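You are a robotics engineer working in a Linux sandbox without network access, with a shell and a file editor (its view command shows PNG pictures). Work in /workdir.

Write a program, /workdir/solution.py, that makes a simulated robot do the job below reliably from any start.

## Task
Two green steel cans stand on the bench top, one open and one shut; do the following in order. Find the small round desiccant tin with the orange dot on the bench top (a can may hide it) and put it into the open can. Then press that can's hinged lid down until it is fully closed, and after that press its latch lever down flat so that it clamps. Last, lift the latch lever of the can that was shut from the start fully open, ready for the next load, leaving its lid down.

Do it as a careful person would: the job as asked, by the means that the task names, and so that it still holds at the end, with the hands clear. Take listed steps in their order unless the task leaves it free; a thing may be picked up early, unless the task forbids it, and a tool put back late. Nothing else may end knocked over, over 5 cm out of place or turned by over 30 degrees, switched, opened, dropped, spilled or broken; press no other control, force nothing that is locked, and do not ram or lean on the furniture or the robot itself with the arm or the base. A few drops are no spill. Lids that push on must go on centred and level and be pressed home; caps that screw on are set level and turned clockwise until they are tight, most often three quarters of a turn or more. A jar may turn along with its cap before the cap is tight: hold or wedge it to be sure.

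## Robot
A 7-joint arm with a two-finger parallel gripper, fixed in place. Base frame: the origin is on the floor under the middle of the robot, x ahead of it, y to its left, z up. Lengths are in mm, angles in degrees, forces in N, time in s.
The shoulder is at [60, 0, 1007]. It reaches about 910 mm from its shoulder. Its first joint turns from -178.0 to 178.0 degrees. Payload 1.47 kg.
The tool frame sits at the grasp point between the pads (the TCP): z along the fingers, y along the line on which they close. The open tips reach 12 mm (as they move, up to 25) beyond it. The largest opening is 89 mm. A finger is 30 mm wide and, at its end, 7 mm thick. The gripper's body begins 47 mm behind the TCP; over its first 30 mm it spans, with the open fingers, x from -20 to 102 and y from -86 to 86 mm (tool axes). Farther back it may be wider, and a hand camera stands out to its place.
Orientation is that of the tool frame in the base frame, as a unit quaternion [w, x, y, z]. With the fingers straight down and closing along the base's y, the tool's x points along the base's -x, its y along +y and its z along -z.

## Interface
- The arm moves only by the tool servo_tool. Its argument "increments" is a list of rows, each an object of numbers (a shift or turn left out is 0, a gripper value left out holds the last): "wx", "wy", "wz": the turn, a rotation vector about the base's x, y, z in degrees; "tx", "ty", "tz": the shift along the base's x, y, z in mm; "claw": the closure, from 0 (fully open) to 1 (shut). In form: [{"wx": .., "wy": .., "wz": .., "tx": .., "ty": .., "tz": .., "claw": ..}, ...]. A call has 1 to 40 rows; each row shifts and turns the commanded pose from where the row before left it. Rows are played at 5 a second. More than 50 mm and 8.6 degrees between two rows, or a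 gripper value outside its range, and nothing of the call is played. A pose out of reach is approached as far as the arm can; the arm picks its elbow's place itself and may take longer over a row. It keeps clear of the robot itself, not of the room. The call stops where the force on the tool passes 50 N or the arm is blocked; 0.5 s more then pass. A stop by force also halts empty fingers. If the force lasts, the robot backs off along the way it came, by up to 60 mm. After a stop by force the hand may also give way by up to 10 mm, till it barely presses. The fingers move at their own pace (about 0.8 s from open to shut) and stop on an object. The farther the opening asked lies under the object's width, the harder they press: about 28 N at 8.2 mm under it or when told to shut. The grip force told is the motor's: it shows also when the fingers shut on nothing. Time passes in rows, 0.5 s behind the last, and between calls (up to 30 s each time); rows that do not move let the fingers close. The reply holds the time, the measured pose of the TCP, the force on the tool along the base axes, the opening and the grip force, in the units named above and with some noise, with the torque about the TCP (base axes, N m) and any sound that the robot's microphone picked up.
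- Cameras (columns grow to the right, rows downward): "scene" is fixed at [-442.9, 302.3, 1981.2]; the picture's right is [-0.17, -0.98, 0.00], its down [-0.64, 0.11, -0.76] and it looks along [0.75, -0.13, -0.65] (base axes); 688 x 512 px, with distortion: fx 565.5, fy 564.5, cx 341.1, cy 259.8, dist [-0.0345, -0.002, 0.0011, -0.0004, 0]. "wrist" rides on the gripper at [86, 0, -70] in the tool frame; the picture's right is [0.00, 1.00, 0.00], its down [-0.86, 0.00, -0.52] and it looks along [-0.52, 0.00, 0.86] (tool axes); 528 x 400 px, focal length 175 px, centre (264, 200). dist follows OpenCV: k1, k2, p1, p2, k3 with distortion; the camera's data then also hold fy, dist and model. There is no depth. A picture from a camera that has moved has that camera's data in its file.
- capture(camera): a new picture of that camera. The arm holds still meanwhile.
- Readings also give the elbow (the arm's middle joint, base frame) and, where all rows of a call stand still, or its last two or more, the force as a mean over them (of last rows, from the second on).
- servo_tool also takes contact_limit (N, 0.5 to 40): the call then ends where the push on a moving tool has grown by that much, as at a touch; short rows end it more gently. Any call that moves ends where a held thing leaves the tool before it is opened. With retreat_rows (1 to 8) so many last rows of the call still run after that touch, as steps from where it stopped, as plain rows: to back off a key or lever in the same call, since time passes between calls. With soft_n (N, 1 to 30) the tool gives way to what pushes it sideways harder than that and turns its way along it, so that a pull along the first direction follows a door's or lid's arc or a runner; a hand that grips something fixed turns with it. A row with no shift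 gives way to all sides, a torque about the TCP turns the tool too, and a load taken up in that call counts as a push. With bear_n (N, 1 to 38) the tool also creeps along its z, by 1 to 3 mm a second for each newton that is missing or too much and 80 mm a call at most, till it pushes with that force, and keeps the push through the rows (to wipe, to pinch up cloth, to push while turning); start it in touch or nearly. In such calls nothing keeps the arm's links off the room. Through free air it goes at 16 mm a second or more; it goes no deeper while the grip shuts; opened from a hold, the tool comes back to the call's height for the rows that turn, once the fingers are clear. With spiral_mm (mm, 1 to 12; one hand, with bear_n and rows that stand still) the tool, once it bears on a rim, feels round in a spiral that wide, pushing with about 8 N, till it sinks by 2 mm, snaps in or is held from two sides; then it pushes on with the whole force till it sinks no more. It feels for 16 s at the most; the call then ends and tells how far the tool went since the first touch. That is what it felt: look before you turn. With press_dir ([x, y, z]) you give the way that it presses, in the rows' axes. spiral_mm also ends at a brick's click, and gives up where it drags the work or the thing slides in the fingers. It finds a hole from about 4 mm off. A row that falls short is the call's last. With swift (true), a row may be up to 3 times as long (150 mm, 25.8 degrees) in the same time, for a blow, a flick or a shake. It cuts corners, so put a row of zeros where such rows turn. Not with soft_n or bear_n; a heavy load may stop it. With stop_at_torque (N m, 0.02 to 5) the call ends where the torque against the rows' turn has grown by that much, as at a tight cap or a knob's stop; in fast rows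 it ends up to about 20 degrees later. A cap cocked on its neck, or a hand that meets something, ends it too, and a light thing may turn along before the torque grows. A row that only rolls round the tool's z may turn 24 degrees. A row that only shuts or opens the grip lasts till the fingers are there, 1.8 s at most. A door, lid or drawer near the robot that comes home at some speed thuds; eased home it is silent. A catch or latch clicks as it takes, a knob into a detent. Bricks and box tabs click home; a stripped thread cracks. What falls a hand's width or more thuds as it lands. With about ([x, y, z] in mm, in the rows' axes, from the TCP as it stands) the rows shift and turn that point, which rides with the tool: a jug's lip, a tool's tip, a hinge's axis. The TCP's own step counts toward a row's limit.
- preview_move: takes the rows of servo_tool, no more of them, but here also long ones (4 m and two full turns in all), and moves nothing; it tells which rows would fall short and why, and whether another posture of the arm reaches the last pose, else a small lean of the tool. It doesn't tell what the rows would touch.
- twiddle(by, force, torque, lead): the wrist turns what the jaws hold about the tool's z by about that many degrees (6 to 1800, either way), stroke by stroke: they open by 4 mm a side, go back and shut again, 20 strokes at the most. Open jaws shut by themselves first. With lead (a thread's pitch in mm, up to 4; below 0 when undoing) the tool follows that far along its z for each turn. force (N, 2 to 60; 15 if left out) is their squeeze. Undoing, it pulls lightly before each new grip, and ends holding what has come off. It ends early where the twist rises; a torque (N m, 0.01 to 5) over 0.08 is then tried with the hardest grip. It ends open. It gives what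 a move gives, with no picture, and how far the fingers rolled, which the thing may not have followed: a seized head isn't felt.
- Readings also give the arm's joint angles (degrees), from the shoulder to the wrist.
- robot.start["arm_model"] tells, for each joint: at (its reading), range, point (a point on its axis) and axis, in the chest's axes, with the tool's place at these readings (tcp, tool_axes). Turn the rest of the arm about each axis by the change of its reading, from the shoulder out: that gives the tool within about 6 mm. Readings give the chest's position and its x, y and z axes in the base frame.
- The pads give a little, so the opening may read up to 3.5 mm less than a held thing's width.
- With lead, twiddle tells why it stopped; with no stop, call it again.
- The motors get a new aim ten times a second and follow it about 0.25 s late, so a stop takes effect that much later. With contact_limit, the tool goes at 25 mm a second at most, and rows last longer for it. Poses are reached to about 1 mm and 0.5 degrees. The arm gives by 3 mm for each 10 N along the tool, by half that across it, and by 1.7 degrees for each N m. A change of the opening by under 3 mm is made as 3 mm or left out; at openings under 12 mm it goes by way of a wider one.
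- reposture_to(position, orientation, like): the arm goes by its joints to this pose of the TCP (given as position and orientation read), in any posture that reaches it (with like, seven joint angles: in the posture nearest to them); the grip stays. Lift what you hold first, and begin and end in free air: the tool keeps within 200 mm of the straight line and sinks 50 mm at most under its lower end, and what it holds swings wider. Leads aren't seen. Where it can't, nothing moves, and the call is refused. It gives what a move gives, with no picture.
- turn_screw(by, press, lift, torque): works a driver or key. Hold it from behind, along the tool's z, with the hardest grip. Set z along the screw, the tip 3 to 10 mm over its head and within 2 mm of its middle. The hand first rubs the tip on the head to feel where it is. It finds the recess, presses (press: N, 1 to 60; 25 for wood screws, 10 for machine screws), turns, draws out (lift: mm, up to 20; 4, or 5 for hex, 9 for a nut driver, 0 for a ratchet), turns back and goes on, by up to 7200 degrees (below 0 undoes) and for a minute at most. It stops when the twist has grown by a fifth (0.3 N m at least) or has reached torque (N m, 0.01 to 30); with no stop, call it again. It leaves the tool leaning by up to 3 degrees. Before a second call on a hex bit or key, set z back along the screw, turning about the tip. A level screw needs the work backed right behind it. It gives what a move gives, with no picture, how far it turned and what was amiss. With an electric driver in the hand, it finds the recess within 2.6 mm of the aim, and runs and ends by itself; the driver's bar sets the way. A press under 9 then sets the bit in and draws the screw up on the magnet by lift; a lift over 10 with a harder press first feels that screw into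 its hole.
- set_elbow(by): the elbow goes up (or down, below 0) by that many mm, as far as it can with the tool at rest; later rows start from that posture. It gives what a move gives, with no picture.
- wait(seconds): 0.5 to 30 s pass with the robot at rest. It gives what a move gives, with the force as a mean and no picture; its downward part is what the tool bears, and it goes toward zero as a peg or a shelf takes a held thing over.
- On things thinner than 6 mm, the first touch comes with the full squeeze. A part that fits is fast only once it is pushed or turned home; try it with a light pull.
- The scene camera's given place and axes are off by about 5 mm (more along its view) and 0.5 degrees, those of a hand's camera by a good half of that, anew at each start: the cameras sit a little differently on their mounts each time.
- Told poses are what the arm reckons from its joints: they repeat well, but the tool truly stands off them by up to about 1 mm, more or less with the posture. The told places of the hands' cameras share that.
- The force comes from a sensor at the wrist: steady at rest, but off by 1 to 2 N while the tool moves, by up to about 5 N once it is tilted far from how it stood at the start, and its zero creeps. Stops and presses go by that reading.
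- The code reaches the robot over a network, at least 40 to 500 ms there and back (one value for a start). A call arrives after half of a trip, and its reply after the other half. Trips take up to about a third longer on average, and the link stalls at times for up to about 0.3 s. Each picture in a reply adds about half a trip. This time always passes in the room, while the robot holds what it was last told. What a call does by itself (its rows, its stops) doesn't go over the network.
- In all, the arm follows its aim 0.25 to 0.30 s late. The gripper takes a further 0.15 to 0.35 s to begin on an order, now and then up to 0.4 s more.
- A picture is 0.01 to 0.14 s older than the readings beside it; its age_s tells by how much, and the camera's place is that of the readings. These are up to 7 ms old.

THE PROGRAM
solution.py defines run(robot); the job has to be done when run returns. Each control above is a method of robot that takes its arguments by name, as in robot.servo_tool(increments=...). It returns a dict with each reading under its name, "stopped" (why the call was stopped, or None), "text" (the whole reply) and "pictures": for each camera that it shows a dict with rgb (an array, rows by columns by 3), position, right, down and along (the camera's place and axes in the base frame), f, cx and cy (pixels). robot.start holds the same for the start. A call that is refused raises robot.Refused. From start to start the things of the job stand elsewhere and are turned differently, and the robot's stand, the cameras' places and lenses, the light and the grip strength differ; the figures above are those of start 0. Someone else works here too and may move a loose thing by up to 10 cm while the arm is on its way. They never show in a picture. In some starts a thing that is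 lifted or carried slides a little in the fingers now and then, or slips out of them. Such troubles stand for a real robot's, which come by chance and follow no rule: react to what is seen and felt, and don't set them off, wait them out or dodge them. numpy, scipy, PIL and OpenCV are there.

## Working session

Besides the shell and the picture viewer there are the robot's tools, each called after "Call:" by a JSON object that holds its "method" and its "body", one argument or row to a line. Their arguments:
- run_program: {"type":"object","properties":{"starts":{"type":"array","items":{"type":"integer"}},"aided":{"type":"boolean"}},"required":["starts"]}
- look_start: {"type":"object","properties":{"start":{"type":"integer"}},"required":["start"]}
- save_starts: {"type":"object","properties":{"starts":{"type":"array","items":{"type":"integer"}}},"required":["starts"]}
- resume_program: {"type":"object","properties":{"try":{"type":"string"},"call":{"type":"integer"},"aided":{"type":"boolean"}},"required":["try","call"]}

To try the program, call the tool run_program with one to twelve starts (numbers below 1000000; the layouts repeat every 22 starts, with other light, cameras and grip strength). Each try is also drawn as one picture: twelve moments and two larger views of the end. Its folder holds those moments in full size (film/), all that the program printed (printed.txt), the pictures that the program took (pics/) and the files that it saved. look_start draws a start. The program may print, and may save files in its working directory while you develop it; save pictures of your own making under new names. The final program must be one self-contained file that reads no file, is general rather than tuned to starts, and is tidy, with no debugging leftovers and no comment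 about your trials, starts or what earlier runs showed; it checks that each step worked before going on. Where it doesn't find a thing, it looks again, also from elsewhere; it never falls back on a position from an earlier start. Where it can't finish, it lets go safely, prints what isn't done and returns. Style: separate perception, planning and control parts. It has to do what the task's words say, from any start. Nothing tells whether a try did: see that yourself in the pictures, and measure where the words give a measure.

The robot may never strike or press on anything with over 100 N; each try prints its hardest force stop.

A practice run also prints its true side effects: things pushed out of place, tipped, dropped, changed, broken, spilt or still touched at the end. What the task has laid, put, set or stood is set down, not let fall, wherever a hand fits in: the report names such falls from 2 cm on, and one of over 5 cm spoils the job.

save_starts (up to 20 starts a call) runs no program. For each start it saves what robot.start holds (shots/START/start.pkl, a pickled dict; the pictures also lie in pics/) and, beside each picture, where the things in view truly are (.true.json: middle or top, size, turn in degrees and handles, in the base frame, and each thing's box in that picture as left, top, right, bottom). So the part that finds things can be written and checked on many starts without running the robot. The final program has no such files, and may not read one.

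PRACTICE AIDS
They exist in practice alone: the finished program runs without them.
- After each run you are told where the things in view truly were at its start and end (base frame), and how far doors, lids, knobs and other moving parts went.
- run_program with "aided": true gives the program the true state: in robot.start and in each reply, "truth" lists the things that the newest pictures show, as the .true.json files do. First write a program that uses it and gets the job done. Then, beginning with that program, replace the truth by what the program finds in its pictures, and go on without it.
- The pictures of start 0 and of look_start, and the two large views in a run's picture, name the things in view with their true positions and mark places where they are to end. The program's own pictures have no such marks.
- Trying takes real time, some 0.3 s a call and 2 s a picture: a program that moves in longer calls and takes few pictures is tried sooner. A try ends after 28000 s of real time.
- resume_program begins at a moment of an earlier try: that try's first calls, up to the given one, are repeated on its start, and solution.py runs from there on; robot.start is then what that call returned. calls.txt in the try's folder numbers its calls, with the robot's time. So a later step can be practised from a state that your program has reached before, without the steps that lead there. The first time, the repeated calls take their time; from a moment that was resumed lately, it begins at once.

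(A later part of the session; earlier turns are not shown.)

```bash
cd /workdir && ls -la . src dev tmp | head -100 && wc -l src/*.py && cat src/00_head.py src/10_models.py
```

```text
.:
total 80
drwxr-xr-x  9 agent agent  4096 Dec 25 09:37 .
drwxr-xr-x 22 root  root   4096 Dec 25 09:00 ..
drwxr-xr-x  2 agent agent  4096 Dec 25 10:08 dev
drwxr-xr-x  2 agent agent  4096 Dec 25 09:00 pics
drwxr-xr-x 12 agent agent  4096 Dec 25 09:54 runs
drwxr-xr-x 34 agent agent  4096 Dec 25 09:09 shots
-rw-r--r--  1 agent agent 42259 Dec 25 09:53 solution.py
drwxr-xr-x  2 agent agent  4096 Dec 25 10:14 src
drwxr-xr-x  3 agent agent  4096 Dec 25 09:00 start0
drwxr-xr-x  2 agent agent  4096 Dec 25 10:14 tmp

dev:
total 60
drwxr-xr-x 2 agent agent 4096 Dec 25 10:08 .
drwxr-xr-x 9 agent agent 4096 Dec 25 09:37 ..
-rw-r--r-- 1 agent agent 2492 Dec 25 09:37 dbg.py
-rw-r--r-- 1 agent agent 1170 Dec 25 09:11 e1.py
-rw-r--r-- 1 agent agent 1903 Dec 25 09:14 e2.py
-rw-r--r-- 1 agent agent  654 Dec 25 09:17 e3.py
-rw-r--r-- 1 agent agent 1078 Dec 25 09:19 e4.py
-rw-r--r-- 1 agent agent 3078 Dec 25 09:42 e5.py
-rw-r--r-- 1 agent agent 1650 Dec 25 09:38 e6.py
-rw-r--r-- 1 agent agent 2244 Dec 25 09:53 e7.py
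-rw-r--r-- 1 agent agent 1236 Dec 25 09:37 fake.py
-rw-r--r-- 1 agent agent 1636 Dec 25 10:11 lib.py
-rw-r--r-- 1 agent agent 3570 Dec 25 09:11 lib0.py
-rw-r--r-- 1 agent agent 1973 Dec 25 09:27 rough.py
-rw-r--r-- 1 agent agent 1687 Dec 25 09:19 vis.py

src:
total 80
drwxr-xr-x 2 agent agent  4096 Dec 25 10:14 .
drwxr-xr-x 9 agent agent  4096 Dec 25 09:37 ..
-rw-r--r-- 1 agent agent  2453 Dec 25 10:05 00_head.py
-rw-r--r-- 1 agent agent 11805 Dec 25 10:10 10_models.py
-rw-r--r-- 1 agent agent  6072 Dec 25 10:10 20_view.py
-rw-r--r-- 1 agent agent  5605 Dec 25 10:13 22_cans.py
-rw-r--r-- 1 agent agent  7130 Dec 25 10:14 24_track.py
-rw-r--r-- 1 agent agent 11678 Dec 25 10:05 30_plan.py
-rw-r--r-- 1 agent agent 13429 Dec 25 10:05 35_strokes.py
-rw-r--r-- 1 agent agent  3533 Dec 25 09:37 40_ctrl.py

tmp:
total 61796
drwxr-xr-x 2 agent agent     4096 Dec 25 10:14 .
drwxr-xr-x 9 agent agent     4096 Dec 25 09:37 ..
-rw-r--r-- 1 agent agent  2402410 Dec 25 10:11 a.png
-rw-r--r-- 1 agent agent 19836490 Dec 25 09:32 arm.npz
-rw-r--r-- 1 agent agent   555357 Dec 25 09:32 b.png
-rw-r--r-- 1 agent agent     1799 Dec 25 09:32 caps.py
-rw-r--r-- 1 agent agent  1060619 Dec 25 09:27 carve.pkl
-rw-r--r-- 1 agent agent     1842 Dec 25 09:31 carve.py
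-rw-r--r-- 1 agent agent  9061235 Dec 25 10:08 col.npz
-rw-r--r-- 1 agent agent    28445 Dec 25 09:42 core.py
-rw-r--r-- 1 agent agent      905 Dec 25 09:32 cv.py
-rw-r--r-- 1 agent agent     1207 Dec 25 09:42 d1.py
-rw-r--r-- 1 agent agent      516 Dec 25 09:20 fake.py
-rw-r--r-- 1 agent agent     1099 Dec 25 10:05 feas.py
-rw-r--r-- 1 agent agent 18234090 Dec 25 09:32 hand.npz
-rw-r--r-- 1 agent agent     1343 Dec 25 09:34 hv.py
-rw-r--r-- 1 agent agent      693 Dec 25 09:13 ikt.py
-rw-r--r-- 1 agent agent      575 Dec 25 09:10 kin0.py
-rw-r--r-- 1 agent agent   195147 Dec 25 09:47 lay.png
-rw-r--r-- 1 agent agent     1423 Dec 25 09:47 lay.py
-rw-r--r-- 1 agent agent      503 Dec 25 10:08 m1.py
-rw-r--r-- 1 agent agent      643 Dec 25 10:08 m2.py
-rw-r--r-- 1 agent agent     1598 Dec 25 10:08 m3.py
-rw-r--r-- 1 agent agent      662 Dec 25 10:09 m4.py
-rw-r--r-- 1 agent agent      443 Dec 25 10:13 m5.py
-rw-r--r-- 1 agent agent      246 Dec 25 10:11 m6.py
-rw-r--r-- 1 agent agent      445 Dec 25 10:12 m7.py
-rw-r--r-- 1 agent agent      584 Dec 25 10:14 m8.py
-rw-r--r-- 1 agent agent      838 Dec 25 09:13 mont.py
-rw-r--r-- 1 agent agent     2230 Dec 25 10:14 o1
-rw-r--r-- 1 agent agent     2239 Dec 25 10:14 o2
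-rw-r--r-- 1 agent agent     1205 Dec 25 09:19 ortho.py
-rw-r--r-- 1 agent agent     1059 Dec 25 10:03 ov.py
-rw-r--r-- 1 agent agent      336 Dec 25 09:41 r2.py
-rw-r--r-- 1 agent agent     1876 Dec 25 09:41 rect.py
-rw-r--r-- 1 agent agent      978 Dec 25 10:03 rect2.py
-rw-r--r-- 1 agent agent     1685 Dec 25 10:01 rs.py
-rw-r--r-- 1 agent agent     1201 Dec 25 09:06 sheet.py
-rw-r--r-- 1 agent agent  2326020 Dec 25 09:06 sheet0.png
-rw-r--r-- 1 agent agent  2103704 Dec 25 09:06 sheet12.png
-rw-r--r-- 1 agent agent  2163592 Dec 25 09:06 sheet16.png
-rw-r--r-- 1 agent agent  1129851 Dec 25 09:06 sheet20.png
-rw-r--r-- 1 agent agent  2010000 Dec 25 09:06 sheet4.png
-rw-r--r-- 1 agent agent  2025685 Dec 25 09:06 sheet8.png
-rw-r--r-- 1 agent agent      697 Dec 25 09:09 show.py
   84 src/00_head.py
  236 src/10_models.py
  113 src/20_view.py
  102 src/22_cans.py
  139 src/24_track.py
  243 src/30_plan.py
  272 src/35_strokes.py
   84 src/40_ctrl.py
 1273 total
"""Put the desiccant tin into the open can, shut and latch that can, then unlatch the other can.

Parts: geometry and models, perception, planning, control, and the job itself.
Lengths are in mm, angles in degrees, forces in N; positions are in the robot's base frame.
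"""
from dataclasses import dataclass, replace
from types import SimpleNamespace

import cv2
import numpy as np
from scipy import ndimage
from scipy.optimize import least_squares
from scipy.spatial.transform import Rotation

UP = np.array([0.0, 0.0, 1.0])


class Failure(Exception):
    """A step could not be carried out."""


# ======================================================================================
# Geometry
# ======================================================================================

def unit(vector):
    vector = np.asarray(vector, float)
    return vector / np.linalg.norm(vector, axis=-1, keepdims=True)


def turn(axis, angle):
    """Rotation matrix for a turn about a unit axis."""
    return Rotation.from_rotvec(np.radians(angle) * np.asarray(axis, float)).as_matrix()


def turn_between(start, end):
    """Rotation vector, in degrees, that takes one orientation to another."""
    return np.degrees(Rotation.from_matrix(end @ np.swapaxes(start, -1, -2)).as_rotvec())


def tool_axes(fingers, camera_side):
    """Tool orientation whose z runs along `fingers` and whose x leans to `camera_side`."""
    z = unit(fingers)
    x = unit(camera_side - z * np.dot(camera_side, z))
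    return np.column_stack([x, np.cross(z, x), z])


def wrap(angle):
    return (angle + 180.0) % 360.0 - 180.0


@dataclass(frozen=True)
class Frame:
    """A rigid pose: an origin and three axes (the columns of `axes`)."""
    origin: np.ndarray
    axes: np.ndarray

    def point(self, local):
        return np.asarray(local, float) @ self.axes.T + self.origin

    def local(self, point):
        return (np.asarray(point, float) - self.origin) @ self.axes

    def child(self, origin, axes):
        return Frame(self.point(origin), self.axes @ axes)

    def shifted(self, shift):
        return Frame(self.origin + shift, self.axes)

    def box(self, low, high):
        low, high = np.asarray(low, float), np.asarray(high, float)
        return Box(self.point((low + high) / 2), self.axes, (high - low) / 2)


@dataclass(frozen=True)
class Box:
    centre: np.ndarray
    axes: np.ndarray
    half: np.ndarray


BASE = Frame(np.zeros(3), np.eye(3))


# ======================================================================================
# Models of the things, the workplace and the robot
# ======================================================================================

BENCH_TOP = 880.0
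TIN_RADIUS, TIN_HEIGHT = 26.0, 14.0


@dataclass(frozen=True)
class Can:
    """A steel can. Its own x runs from the hinge to the latch, its z up from the bench top."""
    x: float
    y: float
    yaw: float
    lid: float = 0.0
    lever: float = 0.0

    HALF_LENGTH, HALF_WIDTH, HEIGHT, WALL = 148.0, 78.0, 183.0, 3.0
    LID_OPEN, LEVER_OPEN = 103.0, 70.0
    LID_LENGTH, LID_HALF_WIDTH, LID_TOP, LID_SKIRT = 299.5, 81.5, 6.0, -10.0
    LEVER_HALF_WIDTH, LEVER_FACE, LEVER_BEND, LIP_LENGTH = 28.5, 6.5, -65.5, 20.0

    @property
    def frame(self):
        return Frame(np.array([self.x, self.y, BENCH_TOP]), turn(UP, self.yaw))

    @property
    def lid_frame(self):
        """At the hinge; x runs along the lid, z out of its top."""
        return self.frame.child([-150.5, 0, 181], turn([0, -1, 0], self.lid))

    @property
    def lever_frame(self):
        """At the lever's pivot; the lever hangs along -z, and x points out of its face."""
        return self.lid_frame.child([305.5, 0, 3], turn([0, -1, 0], self.lever))

    @property
    def lip_frame(self):
        """Like the lever's frame, for the lip that flares out from the lever's end."""
        return self.lever_frame.child([5.2, 0, self.LEVER_BEND], turn([0, -1, 0], 43))

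    def body_boxes(self):
        """The four walls, or one block where the lid is down."""
        a, b, h, w = self.HALF_LENGTH, self.HALF_WIDTH, self.HEIGHT, self.WALL
        if self.lid == 0:
            return [self.frame.box((-a, -b, 0), (a, b, h))]
        spans = [((-a, -b, 0), (a, w - b, h)), ((-a, b - w, 0), (a, b, h)),
                 ((-a, -b, 0), (w - a, b, h)), ((a - w, -b, 0), (a, b, h))]
        return [self.frame.box(low, high) for low, high in spans]

    def lid_boxes(self):
        b = self.LID_HALF_WIDTH
        return [self.lid_frame.box((0, -b, self.LID_SKIRT), (self.LID_LENGTH, b, self.LID_TOP)),
                self.lid_frame.box((80, -5, 0), (221, 5, 29))]

    def lever_boxes(self):
        b = self.LEVER_HALF_WIDTH
        return [self.lever_frame.box((-4, -b, self.LEVER_BEND), (self.LEVER_FACE, b, 4)),
                self.lip_frame.box((-1.3, -b, -self.LIP_LENGTH), (1.3, b, 0))]

    def boxes(self):
        return self.body_boxes() + self.lid_boxes() + self.lever_boxes()

    def outline_boxes(self):
        """What makes the can's outline in a picture: the body as a block, the lid, its skirts, the lever."""
        b, lid = self.LID_HALF_WIDTH, self.lid_frame
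        return replace(self, lid=0).body_boxes() + [
            lid.box((0, -b, self.LID_TOP - 4), (self.LID_LENGTH, b, self.LID_TOP)),
            lid.box((0, -b, self.LID_SKIRT), (self.LID_LENGTH, 2 - b, self.LID_TOP)),
            lid.box((0, b - 2, self.LID_SKIRT), (self.LID_LENGTH, b, self.LID_TOP)),
            self.lever_frame.box((4, -self.LEVER_HALF_WIDTH, self.LEVER_BEND),
                                 (self.LEVER_FACE, self.LEVER_HALF_WIDTH, 1)),
            self.lever_boxes()[1]]

    @property
    def place(self):
        return np.array([self.x, self.y, self.yaw])

    def moved_to(self, place):
        return replace(self, x=float(place[0]), y=float(place[1]), yaw=float(wrap(place[2])))


class Bench:
    """The bench and its equipment. Its x runs from the front edge to the wall, its y to the left."""
    TOP = ((0, -900, -40), (800, 800, 0))
    FIXTURES = [
        ((-45, -900, -260), (800, 800, -40)),      # drawers and their handles
        ((380, -435, 0), (528, -257, 335)),        # metal frame
        ((332, -423, 0), (588, -267, 28)),         # three trays
        ((332, -683, 0), (588, -527, 28)),
        ((332, -883, 0), (588, -727, 28)),
        ((620, -900, 0), (800, -440, 420)),        # control panel
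        ((260, 190, 0), (700, 500, 125)),          # scale
        ((620, -80, 0), (800, 800, 420)),          # things along the wall
        ((800, -1500, -880), (1000, 1500, 1500)),  # wall
        ((380, -1500, -880), (800, -920, 420)),    # conveyor
    ]

    def __init__(self, frame):
        self.frame = frame

    def boxes(self):
        return [self.frame.box(low, high) for low, high in [self.TOP] + self.FIXTURES]

    def holds(self, points, inset=0.0):
        """Whether points lie over the bench top, at least `inset` from its edges."""
        local = self.frame.local(points)[..., :2]
        return ((local > np.add(self.TOP[0][:2], inset)) & (local < np.subtract(self.TOP[1][:2], inset))).all(-1)


@dataclass
class Scene:
    """What is known of the workplace: the can to load, the can that stood shut, and the tin."""
    bench: Bench
    load_can: Can
    spare_can: Can
    tin: np.ndarray = None

    def boxes(self):
        return self.bench.boxes() + self.load_can.boxes() + self.spare_can.boxes()


class ArmModel:
    """Kinematics of the arm and a cover of spheres for it, for whole batches of postures."""
    # (link, end, end, radius), with all joints at zero and measured from the shoulder
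    CAPSULES = [
        (0, (0, 0, -130), (0, 0, 0), 52), (0, (0, 0, 0), (0, 40, 0), 52),
        (1, (0, 70, 0), (0, 70, 115), 52), (1, (0, 35, 120), (0, 0, 125), 52),
        (2, (0, 0, 185), (0, 0, 240), 50), (2, (40, 25, 285), (52, -15, 293), 52),
        (3, (52, -65, 293), (-20, -65, 378), 50), (3, (-25, -25, 380), (-25, 8, 380), 50),
        (3, (-25, 0, 425), (-25, 0, 463), 46),
        (4, (-25, -5, 500), (-25, -60, 573), 42), (4, (-25, -60, 605), (-25, -55, 635), 42),
        (5, (-25, -15, 635), (-25, 22, 635), 46), (5, (-62, 5, 640), (-101, 0, 632), 47),
        (5, (-70, 0, 675), (-101, 0, 675), 44)]
    # (centre, radius) in the tool frame: flange, gripper body, side box, camera stalk and camera
    HAND = ([((0, 0, -168), 42), ((0, -44, -160), 13), ((0, 14, -135), 39), ((0, -14, -135), 39),
             ((2, 20, -103), 35), ((2, -20, -103), 35), ((5, 28, -72), 28), ((5, -28, -72), 28),
             ((5, 0, -72), 28), ((-45, 0, -84), 21), ((-45, 0, -106), 21),
             ((50, 0, -108), 11), ((68, 0, -96), 11), ((92, 0, -80), 21)])
    STAND = [((-140, -140, 0), (175, 215, 742)), ((-132, 138, 742), (-68, 202, 1500)),
             ((-165, 50, 1470), (-30, 285, 1610))]
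    OPEN, PAD_HALF_WIDTH, PAD_THICKNESS = 89.0, 16.0, 7.0

    def __init__(self, start):
        model = start["arm_model"]
        chest = Frame(np.array(start["chest position"]), np.array(start["chest axes"]).T)
        points, axes = np.array(model["point"], float), unit(model["axis"])
        tcp, tool = np.array(model["tcp"], float), np.array(model["tool_axes"], float)
        for i, angle in enumerate(model["at"]):
            back, pivot = turn(axes[i], -angle), points[i].copy()
            points[i:], axes[i:] = (points[i:] - pivot) @ back.T + pivot, axes[i:] @ back.T
            tcp, tool = (tcp - pivot) @ back.T + pivot, tool @ back.T
        self.points, self.axes = chest.point(points), axes @ chest.axes.T
        self.tool = chest.child(tcp, Rotation.from_matrix(tool.T).as_matrix())
        self.low, self.high = np.array(model["range"], float).T
        self.cross = np.cross(np.eye(3), self.axes[:, None])
        self.shoulder = self.points[1]
        cover = []
        for link, a, b, radius in self.CAPSULES:
            count = int(np.linalg.norm(np.subtract(b, a)) // 45) + 2
            cover += [(link, centre, radius) for centre in np.linspace(a, b, count) + self.shoulder]
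        self.arm_spheres = len(cover)
        cover += [(6, self.tool.point(centre), radius) for centre, radius in self.HAND]
        self.link = np.array([c[0] for c in cover] + [6] * len(self.finger_spheres(0)))
        self.centres = np.array([c[1] for c in cover])
        self.radii = np.array([c[2] for c in cover] + [r for _, r in self.finger_spheres(0)], float)
        self.is_pad = np.arange(len(self.link)) >= len(self.link) - 14

    @staticmethod
    def tip_reach(opening):
        """How far the finger tips stand beyond the TCP."""
        return np.sqrt(55.0 ** 2 - (opening / 2 - 9) ** 2) - 30.0

    @classmethod
    def finger_spheres(cls, opening):
        """Spheres on the finger linkage; the last fourteen cover the pads."""
        y, tip = opening / 2, cls.tip_reach(opening)
        swing = np.arcsin((y - 9) / 55) + np.radians(20)
        linkage = [((0, 35 + 46 * np.sin(swing), 46 * np.cos(swing) - 91), 9), ((0, y + 24, tip - 60), 14),
                   ((0, y + 12, tip - 42), 15)]
        pads = [((x, y + 3.5, tip - back), 5) for back in (5, 26) for x in (-11, 0, 11)]
        pads.append(((0, y + 7, tip - 24), 8))
        return [((x, side * y, z), r) for part in (linkage, pads) for side in (1, -1) for (x, y, z), r in part]

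    @classmethod
    def hand_outline(cls, opening):
        """Corner pairs, in the tool frame, of boxes round the gripper's body and fingers."""
        y, tip = opening / 2, cls.tip_reach(opening)
        finger = [((-17, y - 2, tip - 40), (17, y + 10, tip + 2)), ((-19, y - 6, tip - 64), (19, y + 30, tip - 30)),
                  ((-19, 5, -70), (19, y + 48, tip - 52))]
        mirrored = [((low[0], -high[1], low[2]), (high[0], -low[1], high[2])) for low, high in finger]
        return [((-22, -54, -110), (36, 54, -47))] + finger + mirrored

    def links(self, postures):
        """Rotation and shift of each link from its zero place: (n, 7, 3, 3) and (n, 7, 3)."""
        angles = np.radians(np.atleast_2d(postures))[..., None, None]
        own = np.eye(3) + np.sin(angles) * self.cross + (1 - np.cos(angles)) * (self.cross @ self.cross)
        shifts = self.points - np.einsum("nkij,kj->nki", own, self.points)
        for k in range(1, 7):
            shifts[:, k] = shifts[:, k - 1] + np.einsum("nij,nj->ni", own[:, k - 1], shifts[:, k])
            own[:, k] = own[:, k - 1] @ own[:, k]
        return own, shifts

    def tool_poses(self, postures):
        turns, shifts = self.links(postures)
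        return turns[:, 6] @ self.tool.origin + shifts[:, 6], turns[:, 6] @ self.tool.axes

    def tool_frame(self, posture):
        positions, axes = self.tool_poses(posture)
        return Frame(positions[0], axes[0])

    def spheres(self, postures, opening):
        turns, shifts = self.links(postures)
        fingers = self.tool.point([centre for centre, _ in self.finger_spheres(opening)])
        centres = np.vstack([self.centres, fingers])
        return np.einsum("nsij,sj->nsi", turns[:, self.link], centres) + shifts[:, self.link]

    def solve(self, postures, positions, axes, steps):
        """Least-motion steps towards tool poses. Returns the postures and which of them got there."""
        postures = np.array(postures, float)
        for step in range(steps + 1):
            turns, shifts = self.links(postures)
            tcp = turns[:, 6] @ self.tool.origin + shifts[:, 6]
            error = np.hstack([(positions - tcp) / 200,
                               np.radians(turn_between(turns[:, 6] @ self.tool.axes, axes))])
            if step == steps:
                return postures, np.linalg.norm(error, axis=1) < 0.004
            spin = np.einsum("nkij,kj->nki", turns, self.axes)
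            lever = tcp[:, None] - np.einsum("nkij,kj->nki", turns, self.points) - shifts
            jacobian = np.concatenate([np.cross(spin, lever) / 200, spin], axis=2)
            normal = np.swapaxes(jacobian, 1, 2) @ jacobian + 1e-3 * np.eye(6)
            change = np.degrees(jacobian @ np.linalg.solve(normal, error[..., None]))[..., 0]
            change /= np.maximum(1, np.abs(change).max(axis=1, keepdims=True) / 25)
            postures = np.clip(postures + change, self.low, self.high)
```

```bash
cd /workdir && cat src/20_view.py src/22_cans.py src/24_track.py
```

```text
# ======================================================================================
# Perception
# ======================================================================================

def entry_depths(origins, directions, halves):
    """Where rays enter a box that is centred on the origin of their axes; infinite if they miss."""
    near, far = np.float32(0), np.float32(np.inf)
    for k in range(3):
        inverse = 1 / np.where(np.abs(directions[..., k]) < 1e-6, np.float32(1e-6), directions[..., k])
        middle, reach = -origins[..., k] * inverse, np.float32(halves[k]) * np.abs(inverse)
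        near, far = np.maximum(near, middle - reach), np.minimum(far, middle + reach)
    return np.where(near < far, near, np.float32(np.inf))


def first_hits(origin, directions, boxes):
    """Distance along each ray to the nearest of the boxes."""
    depths = np.full(directions.shape[:-1], np.inf)
    for box in boxes:
        depths = np.minimum(depths, entry_depths((origin - box.centre) @ box.axes, directions @ box.axes, box.half))
    return depths


def in_sight(origin, points, boxes, tolerance=6.0):
    """Whether no box stands between a viewpoint and each of the points."""
    distances = np.linalg.norm(points - origin, axis=-1)
    return first_hits(origin, (points - origin) / distances[..., None], boxes) > distances - tolerance


def sample(image, pixels):
    """Bilinear values of an image at an array of (column, row) places."""
    places = np.asarray(pixels, np.float32).reshape(-1, 2)[:, ::-1].T
    return ndimage.map_coordinates(image, places, order=1, mode="nearest").reshape(np.shape(pixels)[:-1])


class View:
    """One picture with its camera, and the places in it where the robot hides the room."""
    MASK_STEP = 4

    def __init__(self, name, picture, model, posture, opening, white=None):
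        """`white` is the colour of light grey in this camera; if not given it is taken from the picture."""
        self.name = name
        self.told = Frame(np.array(picture["position"], float),
                          np.column_stack([unit(picture[key]) for key in ("right", "down", "along")]))
        self.camera = self.told
        self.focal = np.array([picture["f"], picture.get("fy", picture["f"])], float)
        self.centre = np.array([picture["cx"], picture["cy"]], float)
        self.distortion = np.array(picture.get("dist", np.zeros(5)), float)
        self.size = np.array(picture["rgb"].shape[1::-1])
        self.free = self._free_of_robot(model, posture, opening)
        self.white = self._light_grey(picture["rgb"]) if white is None else white
        self.rgb = (picture["rgb"] / self.white).astype(np.float32)
        self.grey = cv2.GaussianBlur(self.rgb.mean(2), (0, 0), 0.7)
        self.paint = self._paint()

    def project(self, points, camera=None):
        """Pixels of points; those behind the camera or far off its axis come out beyond the picture."""
        local = (camera or self.camera).local(points)
        depth = np.maximum(local[..., 2], np.linalg.norm(local[..., :2], axis=-1) / 2.5 + 1e-6)
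        x, y = local[..., 0] / depth, local[..., 1] / depth
        k1, k2, p1, p2, k3 = self.distortion
        r2 = x * x + y * y
        limited = np.minimum(r2, 2.0)
        scale = 1 + limited * (k1 + limited * (k2 + limited * k3))
        bent = np.stack([x * scale + 2 * p1 * x * y + p2 * (r2 + 2 * x * x),
                         y * scale + 2 * p2 * x * y + p1 * (r2 + 2 * y * y)], -1)
        return bent * self.focal + self.centre

    def rays(self, pixels):
        """Unit directions through pixels."""
        plane = ((np.asarray(pixels, float) - self.centre) / self.focal).reshape(-1, 1, 2)
        if self.distortion.any() and len(plane):
            plane = cv2.undistortPoints(plane, np.eye(3), self.distortion)
        local = np.concatenate([plane[:, 0], np.ones((len(plane), 1))], 1)
        return unit(local @ self.camera.axes.T).reshape(np.shape(pixels)[:-1] + (3,))

    def grid(self, step):
        columns, rows = (np.arange(step / 2 - 0.5, extent, step) for extent in self.size)
        return np.stack(np.meshgrid(columns, rows), -1)

    def shows(self, pixels, border=2):
        """Whether pixels lie in the picture and clear of the robot."""
        inside = ((pixels > border) & (pixels < self.size - 1 - border)).all(-1)
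        cells = np.where(inside[..., None], pixels + 0.5, 0).astype(int) // self.MASK_STEP
        return inside & self.free[cells[..., 1], cells[..., 0]]

    def _free_of_robot(self, model, posture, opening):
        rays, origin = self.rays(self.grid(self.MASK_STEP)).astype(np.float32), self.camera.origin
        offsets = model.spheres(posture, opening)[0] - origin
        distances = np.linalg.norm(offsets, axis=1)
        radii = model.radii + 2 + 0.008 * distances
        apart = distances > radii + 15
        limits = np.sqrt(distances[apart] ** 2 - radii[apart] ** 2)
        hidden = (rays @ offsets[apart].T.astype(np.float32) > limits).any(-1)
        boxes = [BASE.box(low, high) for low, high in model.STAND]
        boxes += [model.tool_frame(posture).box(low, high) for low, high in model.hand_outline(opening)]
        hidden |= np.isfinite(first_hits(origin, rays, boxes))
        return ~ndimage.binary_dilation(hidden)

    def _light_grey(self, rgb):
        pixels = rgb[self.MASK_STEP // 2::self.MASK_STEP, self.MASK_STEP // 2::self.MASK_STEP][self.free] + 1.0
        brightness = pixels.mean(1)
        level = np.percentile(brightness, 80)
        light = pixels[(brightness > 0.7 * level) & (brightness <= max(level, 245))]
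        return level * np.median(light / light.mean(1, keepdims=True), axis=0)

    def _paint(self):
        """How much each pixel looks like the cans' dark green paint, from -1 to 1."""
        red, green, blue = cv2.split(cv2.GaussianBlur(self.rgb, (0, 0), 1.6))
        odds = (2.7 - 13 * np.maximum((red + green + blue) / 3, 0.18)
                + 240 * np.clip(green - (red + blue) / 2, 0, 0.03) - 42 * np.maximum(red - blue, 0))
        return np.tanh(odds / 2)


class CanSearch:
    """Finds cans roughly, by how well their outlines cover the green paint in some views."""
    REGION = BASE.box((0, -750, BENCH_TOP), (1050, 950, BENCH_TOP + 560))

    def __init__(self, views):
        self.views, self.bundles, paint, dark = views, [], [], []
        self.random = np.random.default_rng(0)
        for view in views:
            step, weight = (9, 0.5) if view.name == "wrist" else (view.focal[0] / 65, 1.0)
            pixels = view.grid(step).reshape(-1, 2)
            rays = view.rays(pixels)
            keep = view.shows(pixels) & np.isfinite(first_hits(view.camera.origin, rays, [self.REGION]))
            self.bundles.append((view.camera.origin, rays[keep].astype(np.float32)))
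            darkness = np.maximum(view.paint, np.tanh((0.36 - view.grey) / 0.08))
            for values, image in ((paint, view.paint), (dark, darkness)):
                values.append(weight * sample(cv2.GaussianBlur(image, (0, 0), step / 4), pixels[keep]))
        self.paint, self.dark = np.concatenate(paint), np.concatenate(dark)

    def _hits(self, boxes, places):
        """Which rays meet the boxes of a can at the origin, when it is put at each of the places."""
        turns = Rotation.from_rotvec(np.radians(places[:, 2:]) * UP).as_matrix()
        spin = turns[:1] if np.ptp(places[:, 2]) == 0 else turns
        parts = []
        for origin, rays in self.bundles:
            local = np.einsum("ni,nij->nj", origin - places * [1, 1, 0], turns)
            hit = np.zeros((len(places), len(rays)), bool)
            for box in boxes:
                start = ((local - box.centre) @ box.axes).astype(np.float32)[:, None]
                hit |= np.isfinite(entry_depths(start, rays @ (spin @ box.axes).astype(np.float32), box.half))
            parts.append(hit)
        return np.hstack(parts)

    def _cover(self, can, places):
        """The rays that meet the body, and those that meet only the lid, whose inside is black."""
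        model = can.moved_to((0, 0, 0))
        block = model.frame.box((-Can.HALF_LENGTH, -Can.HALF_WIDTH, 0), (Can.HALF_LENGTH, Can.HALF_WIDTH, 186))
        body = self._hits([block], places)
        lid = self._hits(model.lid_boxes()[:1] + model.lever_boxes()[:1], places) if can.lid else np.zeros_like(body)
        return body, lid & ~body

    def unexplained(self, can):
        """The rays that pass a can."""
        if can is None:
            return np.ones(len(self.paint), bool)
        body, lid = self._cover(can, can.place[None])
        return ~(body | lid)[0]

    def scores(self, can, places, beside=None):
        """How much is explained by the can at each of the places, over what the can `beside` explains."""
        body, lid = self._cover(can, np.atleast_2d(places))
        left = self.unexplained(beside)
        return body @ (self.paint * left) + lid @ (self.dark * left)

    def polish(self, can, beside, spread=16.0):
        """Move a can to the best place nearby."""
        place = can.place
        for scale in spread * 0.65 ** np.arange(5):
            places = np.vstack([place, place + self.random.normal(size=(30, 3)) * [scale, scale, scale / 2.5]])
            place = places[np.argmax(self.scores(can, places, beside))]
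        return can.moved_to(place)

    def best_place(self, can, beside, low=(100, -650), high=(950, 850), yaws=range(0, 180, 15)):
        """The best place within a region for a can of this shape, or None if no paint is seen there."""
        spots = np.stack(np.meshgrid(*(np.arange(a, b, 25.0) for a, b in zip(low, high))), -1).reshape(-1, 2)
        if beside is not None:
            spots = spots[np.linalg.norm(spots - beside.place[:2], axis=1) > 2 * Can.HALF_WIDTH]
        column = np.stack([np.c_[spots, np.full(len(spots), BENCH_TOP + z)] for z in (40, 90, 140)])
        votes = []
        for view in self.views:
            pixels = view.project(column)
            shown = view.shows(pixels)
            votes.append((sample(view.paint, pixels) * shown).sum(0) / np.maximum(shown.sum(0), 1))
        spots = spots[(np.min(votes, 0) > -0.6) & (np.max(votes, 0) > 0.1)]
        if not len(spots):
            return None
        grids = [np.c_[spots, np.full(len(spots), yaw)] for yaw in yaws]
        scores = np.concatenate([self.scores(can, places, beside) for places in grids])
        return self.polish(can.moved_to(np.vstack(grids)[np.argmax(scores)]), beside) if scores.max() > 10 else None

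    def pairs(self):
        """Readings of the views as (score, can, shut can or None), the best first."""
        first = self.best_place(Can(0, 0, 0), None)
        if first is None:
            return []
        second = self.best_place(Can(0, 0, 0), first)
        readings = [(first, second)]
        for body, other in ((first, second), (second, first)):
            if body is not None:
                opened = replace(body, lid=Can.LID_OPEN, lever=Can.LEVER_OPEN)
                for yaw in (body.yaw, body.yaw + 180):
                    found = self.best_place(opened, other, body.place[:2] - 100, body.place[:2] + 101,
                                            yaw + np.arange(-45, 46, 15))
                    readings += [(found, other)] if found else []
        ranked = []
        for can, shut in readings:
            shut = shut and self.polish(shut, can)
            can = self.polish(can, shut, 8.0)
            score = self.scores(can, can.place, shut)[0] + (self.scores(shut, shut.place)[0] if shut else 0)
            ranked.append((float(score), can, shut))
        return sorted(ranked, key=lambda reading: -reading[0])


def box_edges(box, spacing, margin):
    """Points along the twelve edges of a box, and the direction of the edge at each."""
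    points, directions = [], []
    for k in range(3):
        run = box.half[k] - margin
        if run > 0:
            steps = np.linspace(-run, run, int(2 * run / spacing) + 2)[:, None] * np.eye(3)[k]
            for signs in ((1, 1), (1, -1), (-1, 1), (-1, -1)):
                points.append(steps + np.insert(signs, k, 0) * box.half)
                directions.append(np.tile(np.eye(3)[k], (len(steps), 1)))
    return np.vstack(points) @ box.axes.T + box.centre, np.vstack(directions) @ box.axes.T


@dataclass
class Edges:
    """Points of a can's outline in one view, and where the picture has its edge near each."""
    points: np.ndarray
    normals: np.ndarray
    found: np.ndarray
    offsets: np.ndarray
    slop: np.ndarray

    @property
    def agreeing(self):
        return np.abs(self.offsets) < 1.0 + self.slop


def find_edges(view, can, boxes, screens, reach, spacing=9.0):
    """Match the outline of some of a can's boxes with dark-to-light edges up to `reach` mm from it.

    `screens` are other things, which may hide the outline.
    """
    origin = view.camera.origin
    points, directions = map(np.vstack, zip(*(box_edges(box, spacing, 5.0) for box in boxes)))
    pixels = view.project(points)
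    keep = view.shows(pixels, 4)
    points, directions, pixels = points[keep], directions[keep], pixels[keep]
    normals = unit(view.project(points + directions) - pixels + 1e-9)[:, ::-1] * [1, -1]
    own = can.outline_boxes()

    def covered(offset):
        return np.isfinite(first_hits(origin, view.rays(pixels + offset * normals), own))

    normals *= np.where(covered(0.2), -1, 1)[:, None]
    keep = ~covered(0.2) & ~covered(2.5) & covered(-0.2) & covered(-1.2) & in_sight(origin, points, screens)
    keep &= view.shows(pixels + 3 * normals) & view.shows(pixels - 3 * normals)
    points, pixels, normals = points[keep], pixels[keep], normals[keep]

    scale = view.focal[0] / view.camera.local(points)[:, 2]
    steps = np.arange(-26.0, 26.1, 0.5)
    track = pixels[:, None] + steps[:, None] * normals[:, None]
    profile = sample(view.grey, track)
    rise = np.roll(profile, -2, 1) - np.roll(profile, 2, 1)
    inner = np.roll(profile, 4, 1)
    peak = (rise >= np.roll(rise, 1, 1)) & (rise > np.roll(rise, -1, 1))
    limit = np.minimum(reach * scale + 1.5, 23)[:, None]
    fit = peak & (np.abs(steps) < limit) & (inner < 0.62) & view.shows(track)
    strength = np.where(fit, rise / (inner + 0.15), 0)
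    best = np.argmax(np.minimum(strength, 0.8) * np.exp(-0.5 * (steps / limit) ** 2), axis=1)
    rows = np.arange(len(points))
    before, here, after = (rise[rows, (best + k) % len(steps)] for k in (-1, 0, 1))
    offsets = steps[best] + 0.25 * (before - after) / np.minimum(before - 2 * here + after, -1e-9)
    offsets = np.where(strength[rows, best] > 0.14, offsets, np.nan)
    return Edges(can.frame.local(points), normals, pixels + offsets[:, None] * normals, offsets, 0.8 * scale)


class Tracker:
    """Holds the places of the two cans and the mounting errors of the cameras, and refines them by edges."""
    CANS = (slice(0, 3), slice(3, 6))
    CAMERAS = {"wrist": slice(6, 12), "scene": slice(12, 18)}
    ROUGH, DRIFT = np.array([15.0, 15.0, 5.0]), np.array([0.8, 0.8, 0.2])

    def __init__(self, cans):
        self.shapes = list(cans)
        self.state = np.r_[cans[0].place, cans[1].place, np.zeros(12)]
        spreads = np.r_[self.ROUGH, self.ROUGH, [3, 3, 3], [0.35] * 3, [5, 5, 10], [0.5] * 3]
        self.covariance = np.diag(spreads ** 2)

    def can(self, index, state=None):
        return self.shapes[index].moved_to((self.state if state is None else state)[self.CANS[index]])

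    def camera(self, view, state=None):
        error = (self.state if state is None else state)[self.CAMERAS[view.name]]
        return view.told.child(error[:3], turn(error[3:], 1))

    def doubt(self, index):
        """How far, in mm, the ends of a can may be from where they are thought to be."""
        x, y, yaw = np.diag(self.covariance)[self.CANS[index]]
        return float(np.sqrt(x + y + yaw * np.radians(Can.HALF_LENGTH) ** 2))

    def put(self, index, can):
        """Forget where a can was, and take a rough new place for it."""
        part = self.CANS[index]
        self.shapes[index], self.state[part] = can, can.place
        self.covariance[part], self.covariance[:, part] = 0, 0
        self.covariance[part, part] = np.diag(self.ROUGH ** 2)

    def edges(self, view, index, fixtures, reach):
        view.camera = self.camera(view)
        can = self.can(index)
        return find_edges(view, can, can.outline_boxes()[:4], fixtures + self.can(1 - index).outline_boxes(), reach)

    def refine(self, views, fixtures):
        """Take in new views. Returns, for each can, how many outline points agree and how many were in view."""
        self.covariance[:6, :6] += np.diag(np.tile(self.DRIFT, 2) ** 2)
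        prior, firmness = self.state.copy(), np.linalg.inv(self.covariance)
        reaches = (20, 12, 6, 3, 2) if max(self.doubt(0), self.doubt(1)) > 8 else (9, 5, 2)
        for reach in reaches:
            matches = [(view, index, self.edges(view, index, fixtures, reach)) for view in views for index in (0, 1)]
            matches = [match for match in matches if np.isfinite(match[2].offsets).sum() > 5]
            information = firmness
            for _ in range(3 if matches else 0):
                errors = self._errors(matches, self.state)
                slopes = np.column_stack([self._errors(matches, self.state + step) - errors
                                          for step in np.eye(18) * 0.01]) / 0.01
                weights = self._weights(matches) / (1 + (errors / (0.5 * reach)) ** 2)
                information = firmness + slopes.T @ (weights[:, None] * slopes)
                self.state = self.state - np.linalg.solve(
                    information, slopes.T @ (weights * errors) + firmness @ (self.state - prior))
        self.covariance = np.linalg.inv(information)
        support = [np.concatenate([self.edges(view, index, fixtures, 2).agreeing for view in views]) for index in (0, 1)]
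        return [(int(agreeing.sum()), len(agreeing)) for agreeing in support]

    def _errors(self, matches, state):
        """How far each found edge is off the outline, in standard deviations."""
        errors = []
        for view, index, edges in matches:
            pixels = view.project(self.can(index, state).frame.point(edges.points), self.camera(view, state))
            error = ((pixels - edges.found) * edges.normals).sum(1) / np.hypot(0.6, edges.slop)
            errors.append(error[np.isfinite(edges.offsets)])
        return np.concatenate(errors)

    @staticmethod
    def _weights(matches):
        """Neighbouring points err alike, so that each outline only counts as a few of them."""
        counts = [np.isfinite(edges.offsets).sum() for _, _, edges in matches]
        return np.concatenate([np.full(count, min(0.4, 25 / count)) for count in counts])
```

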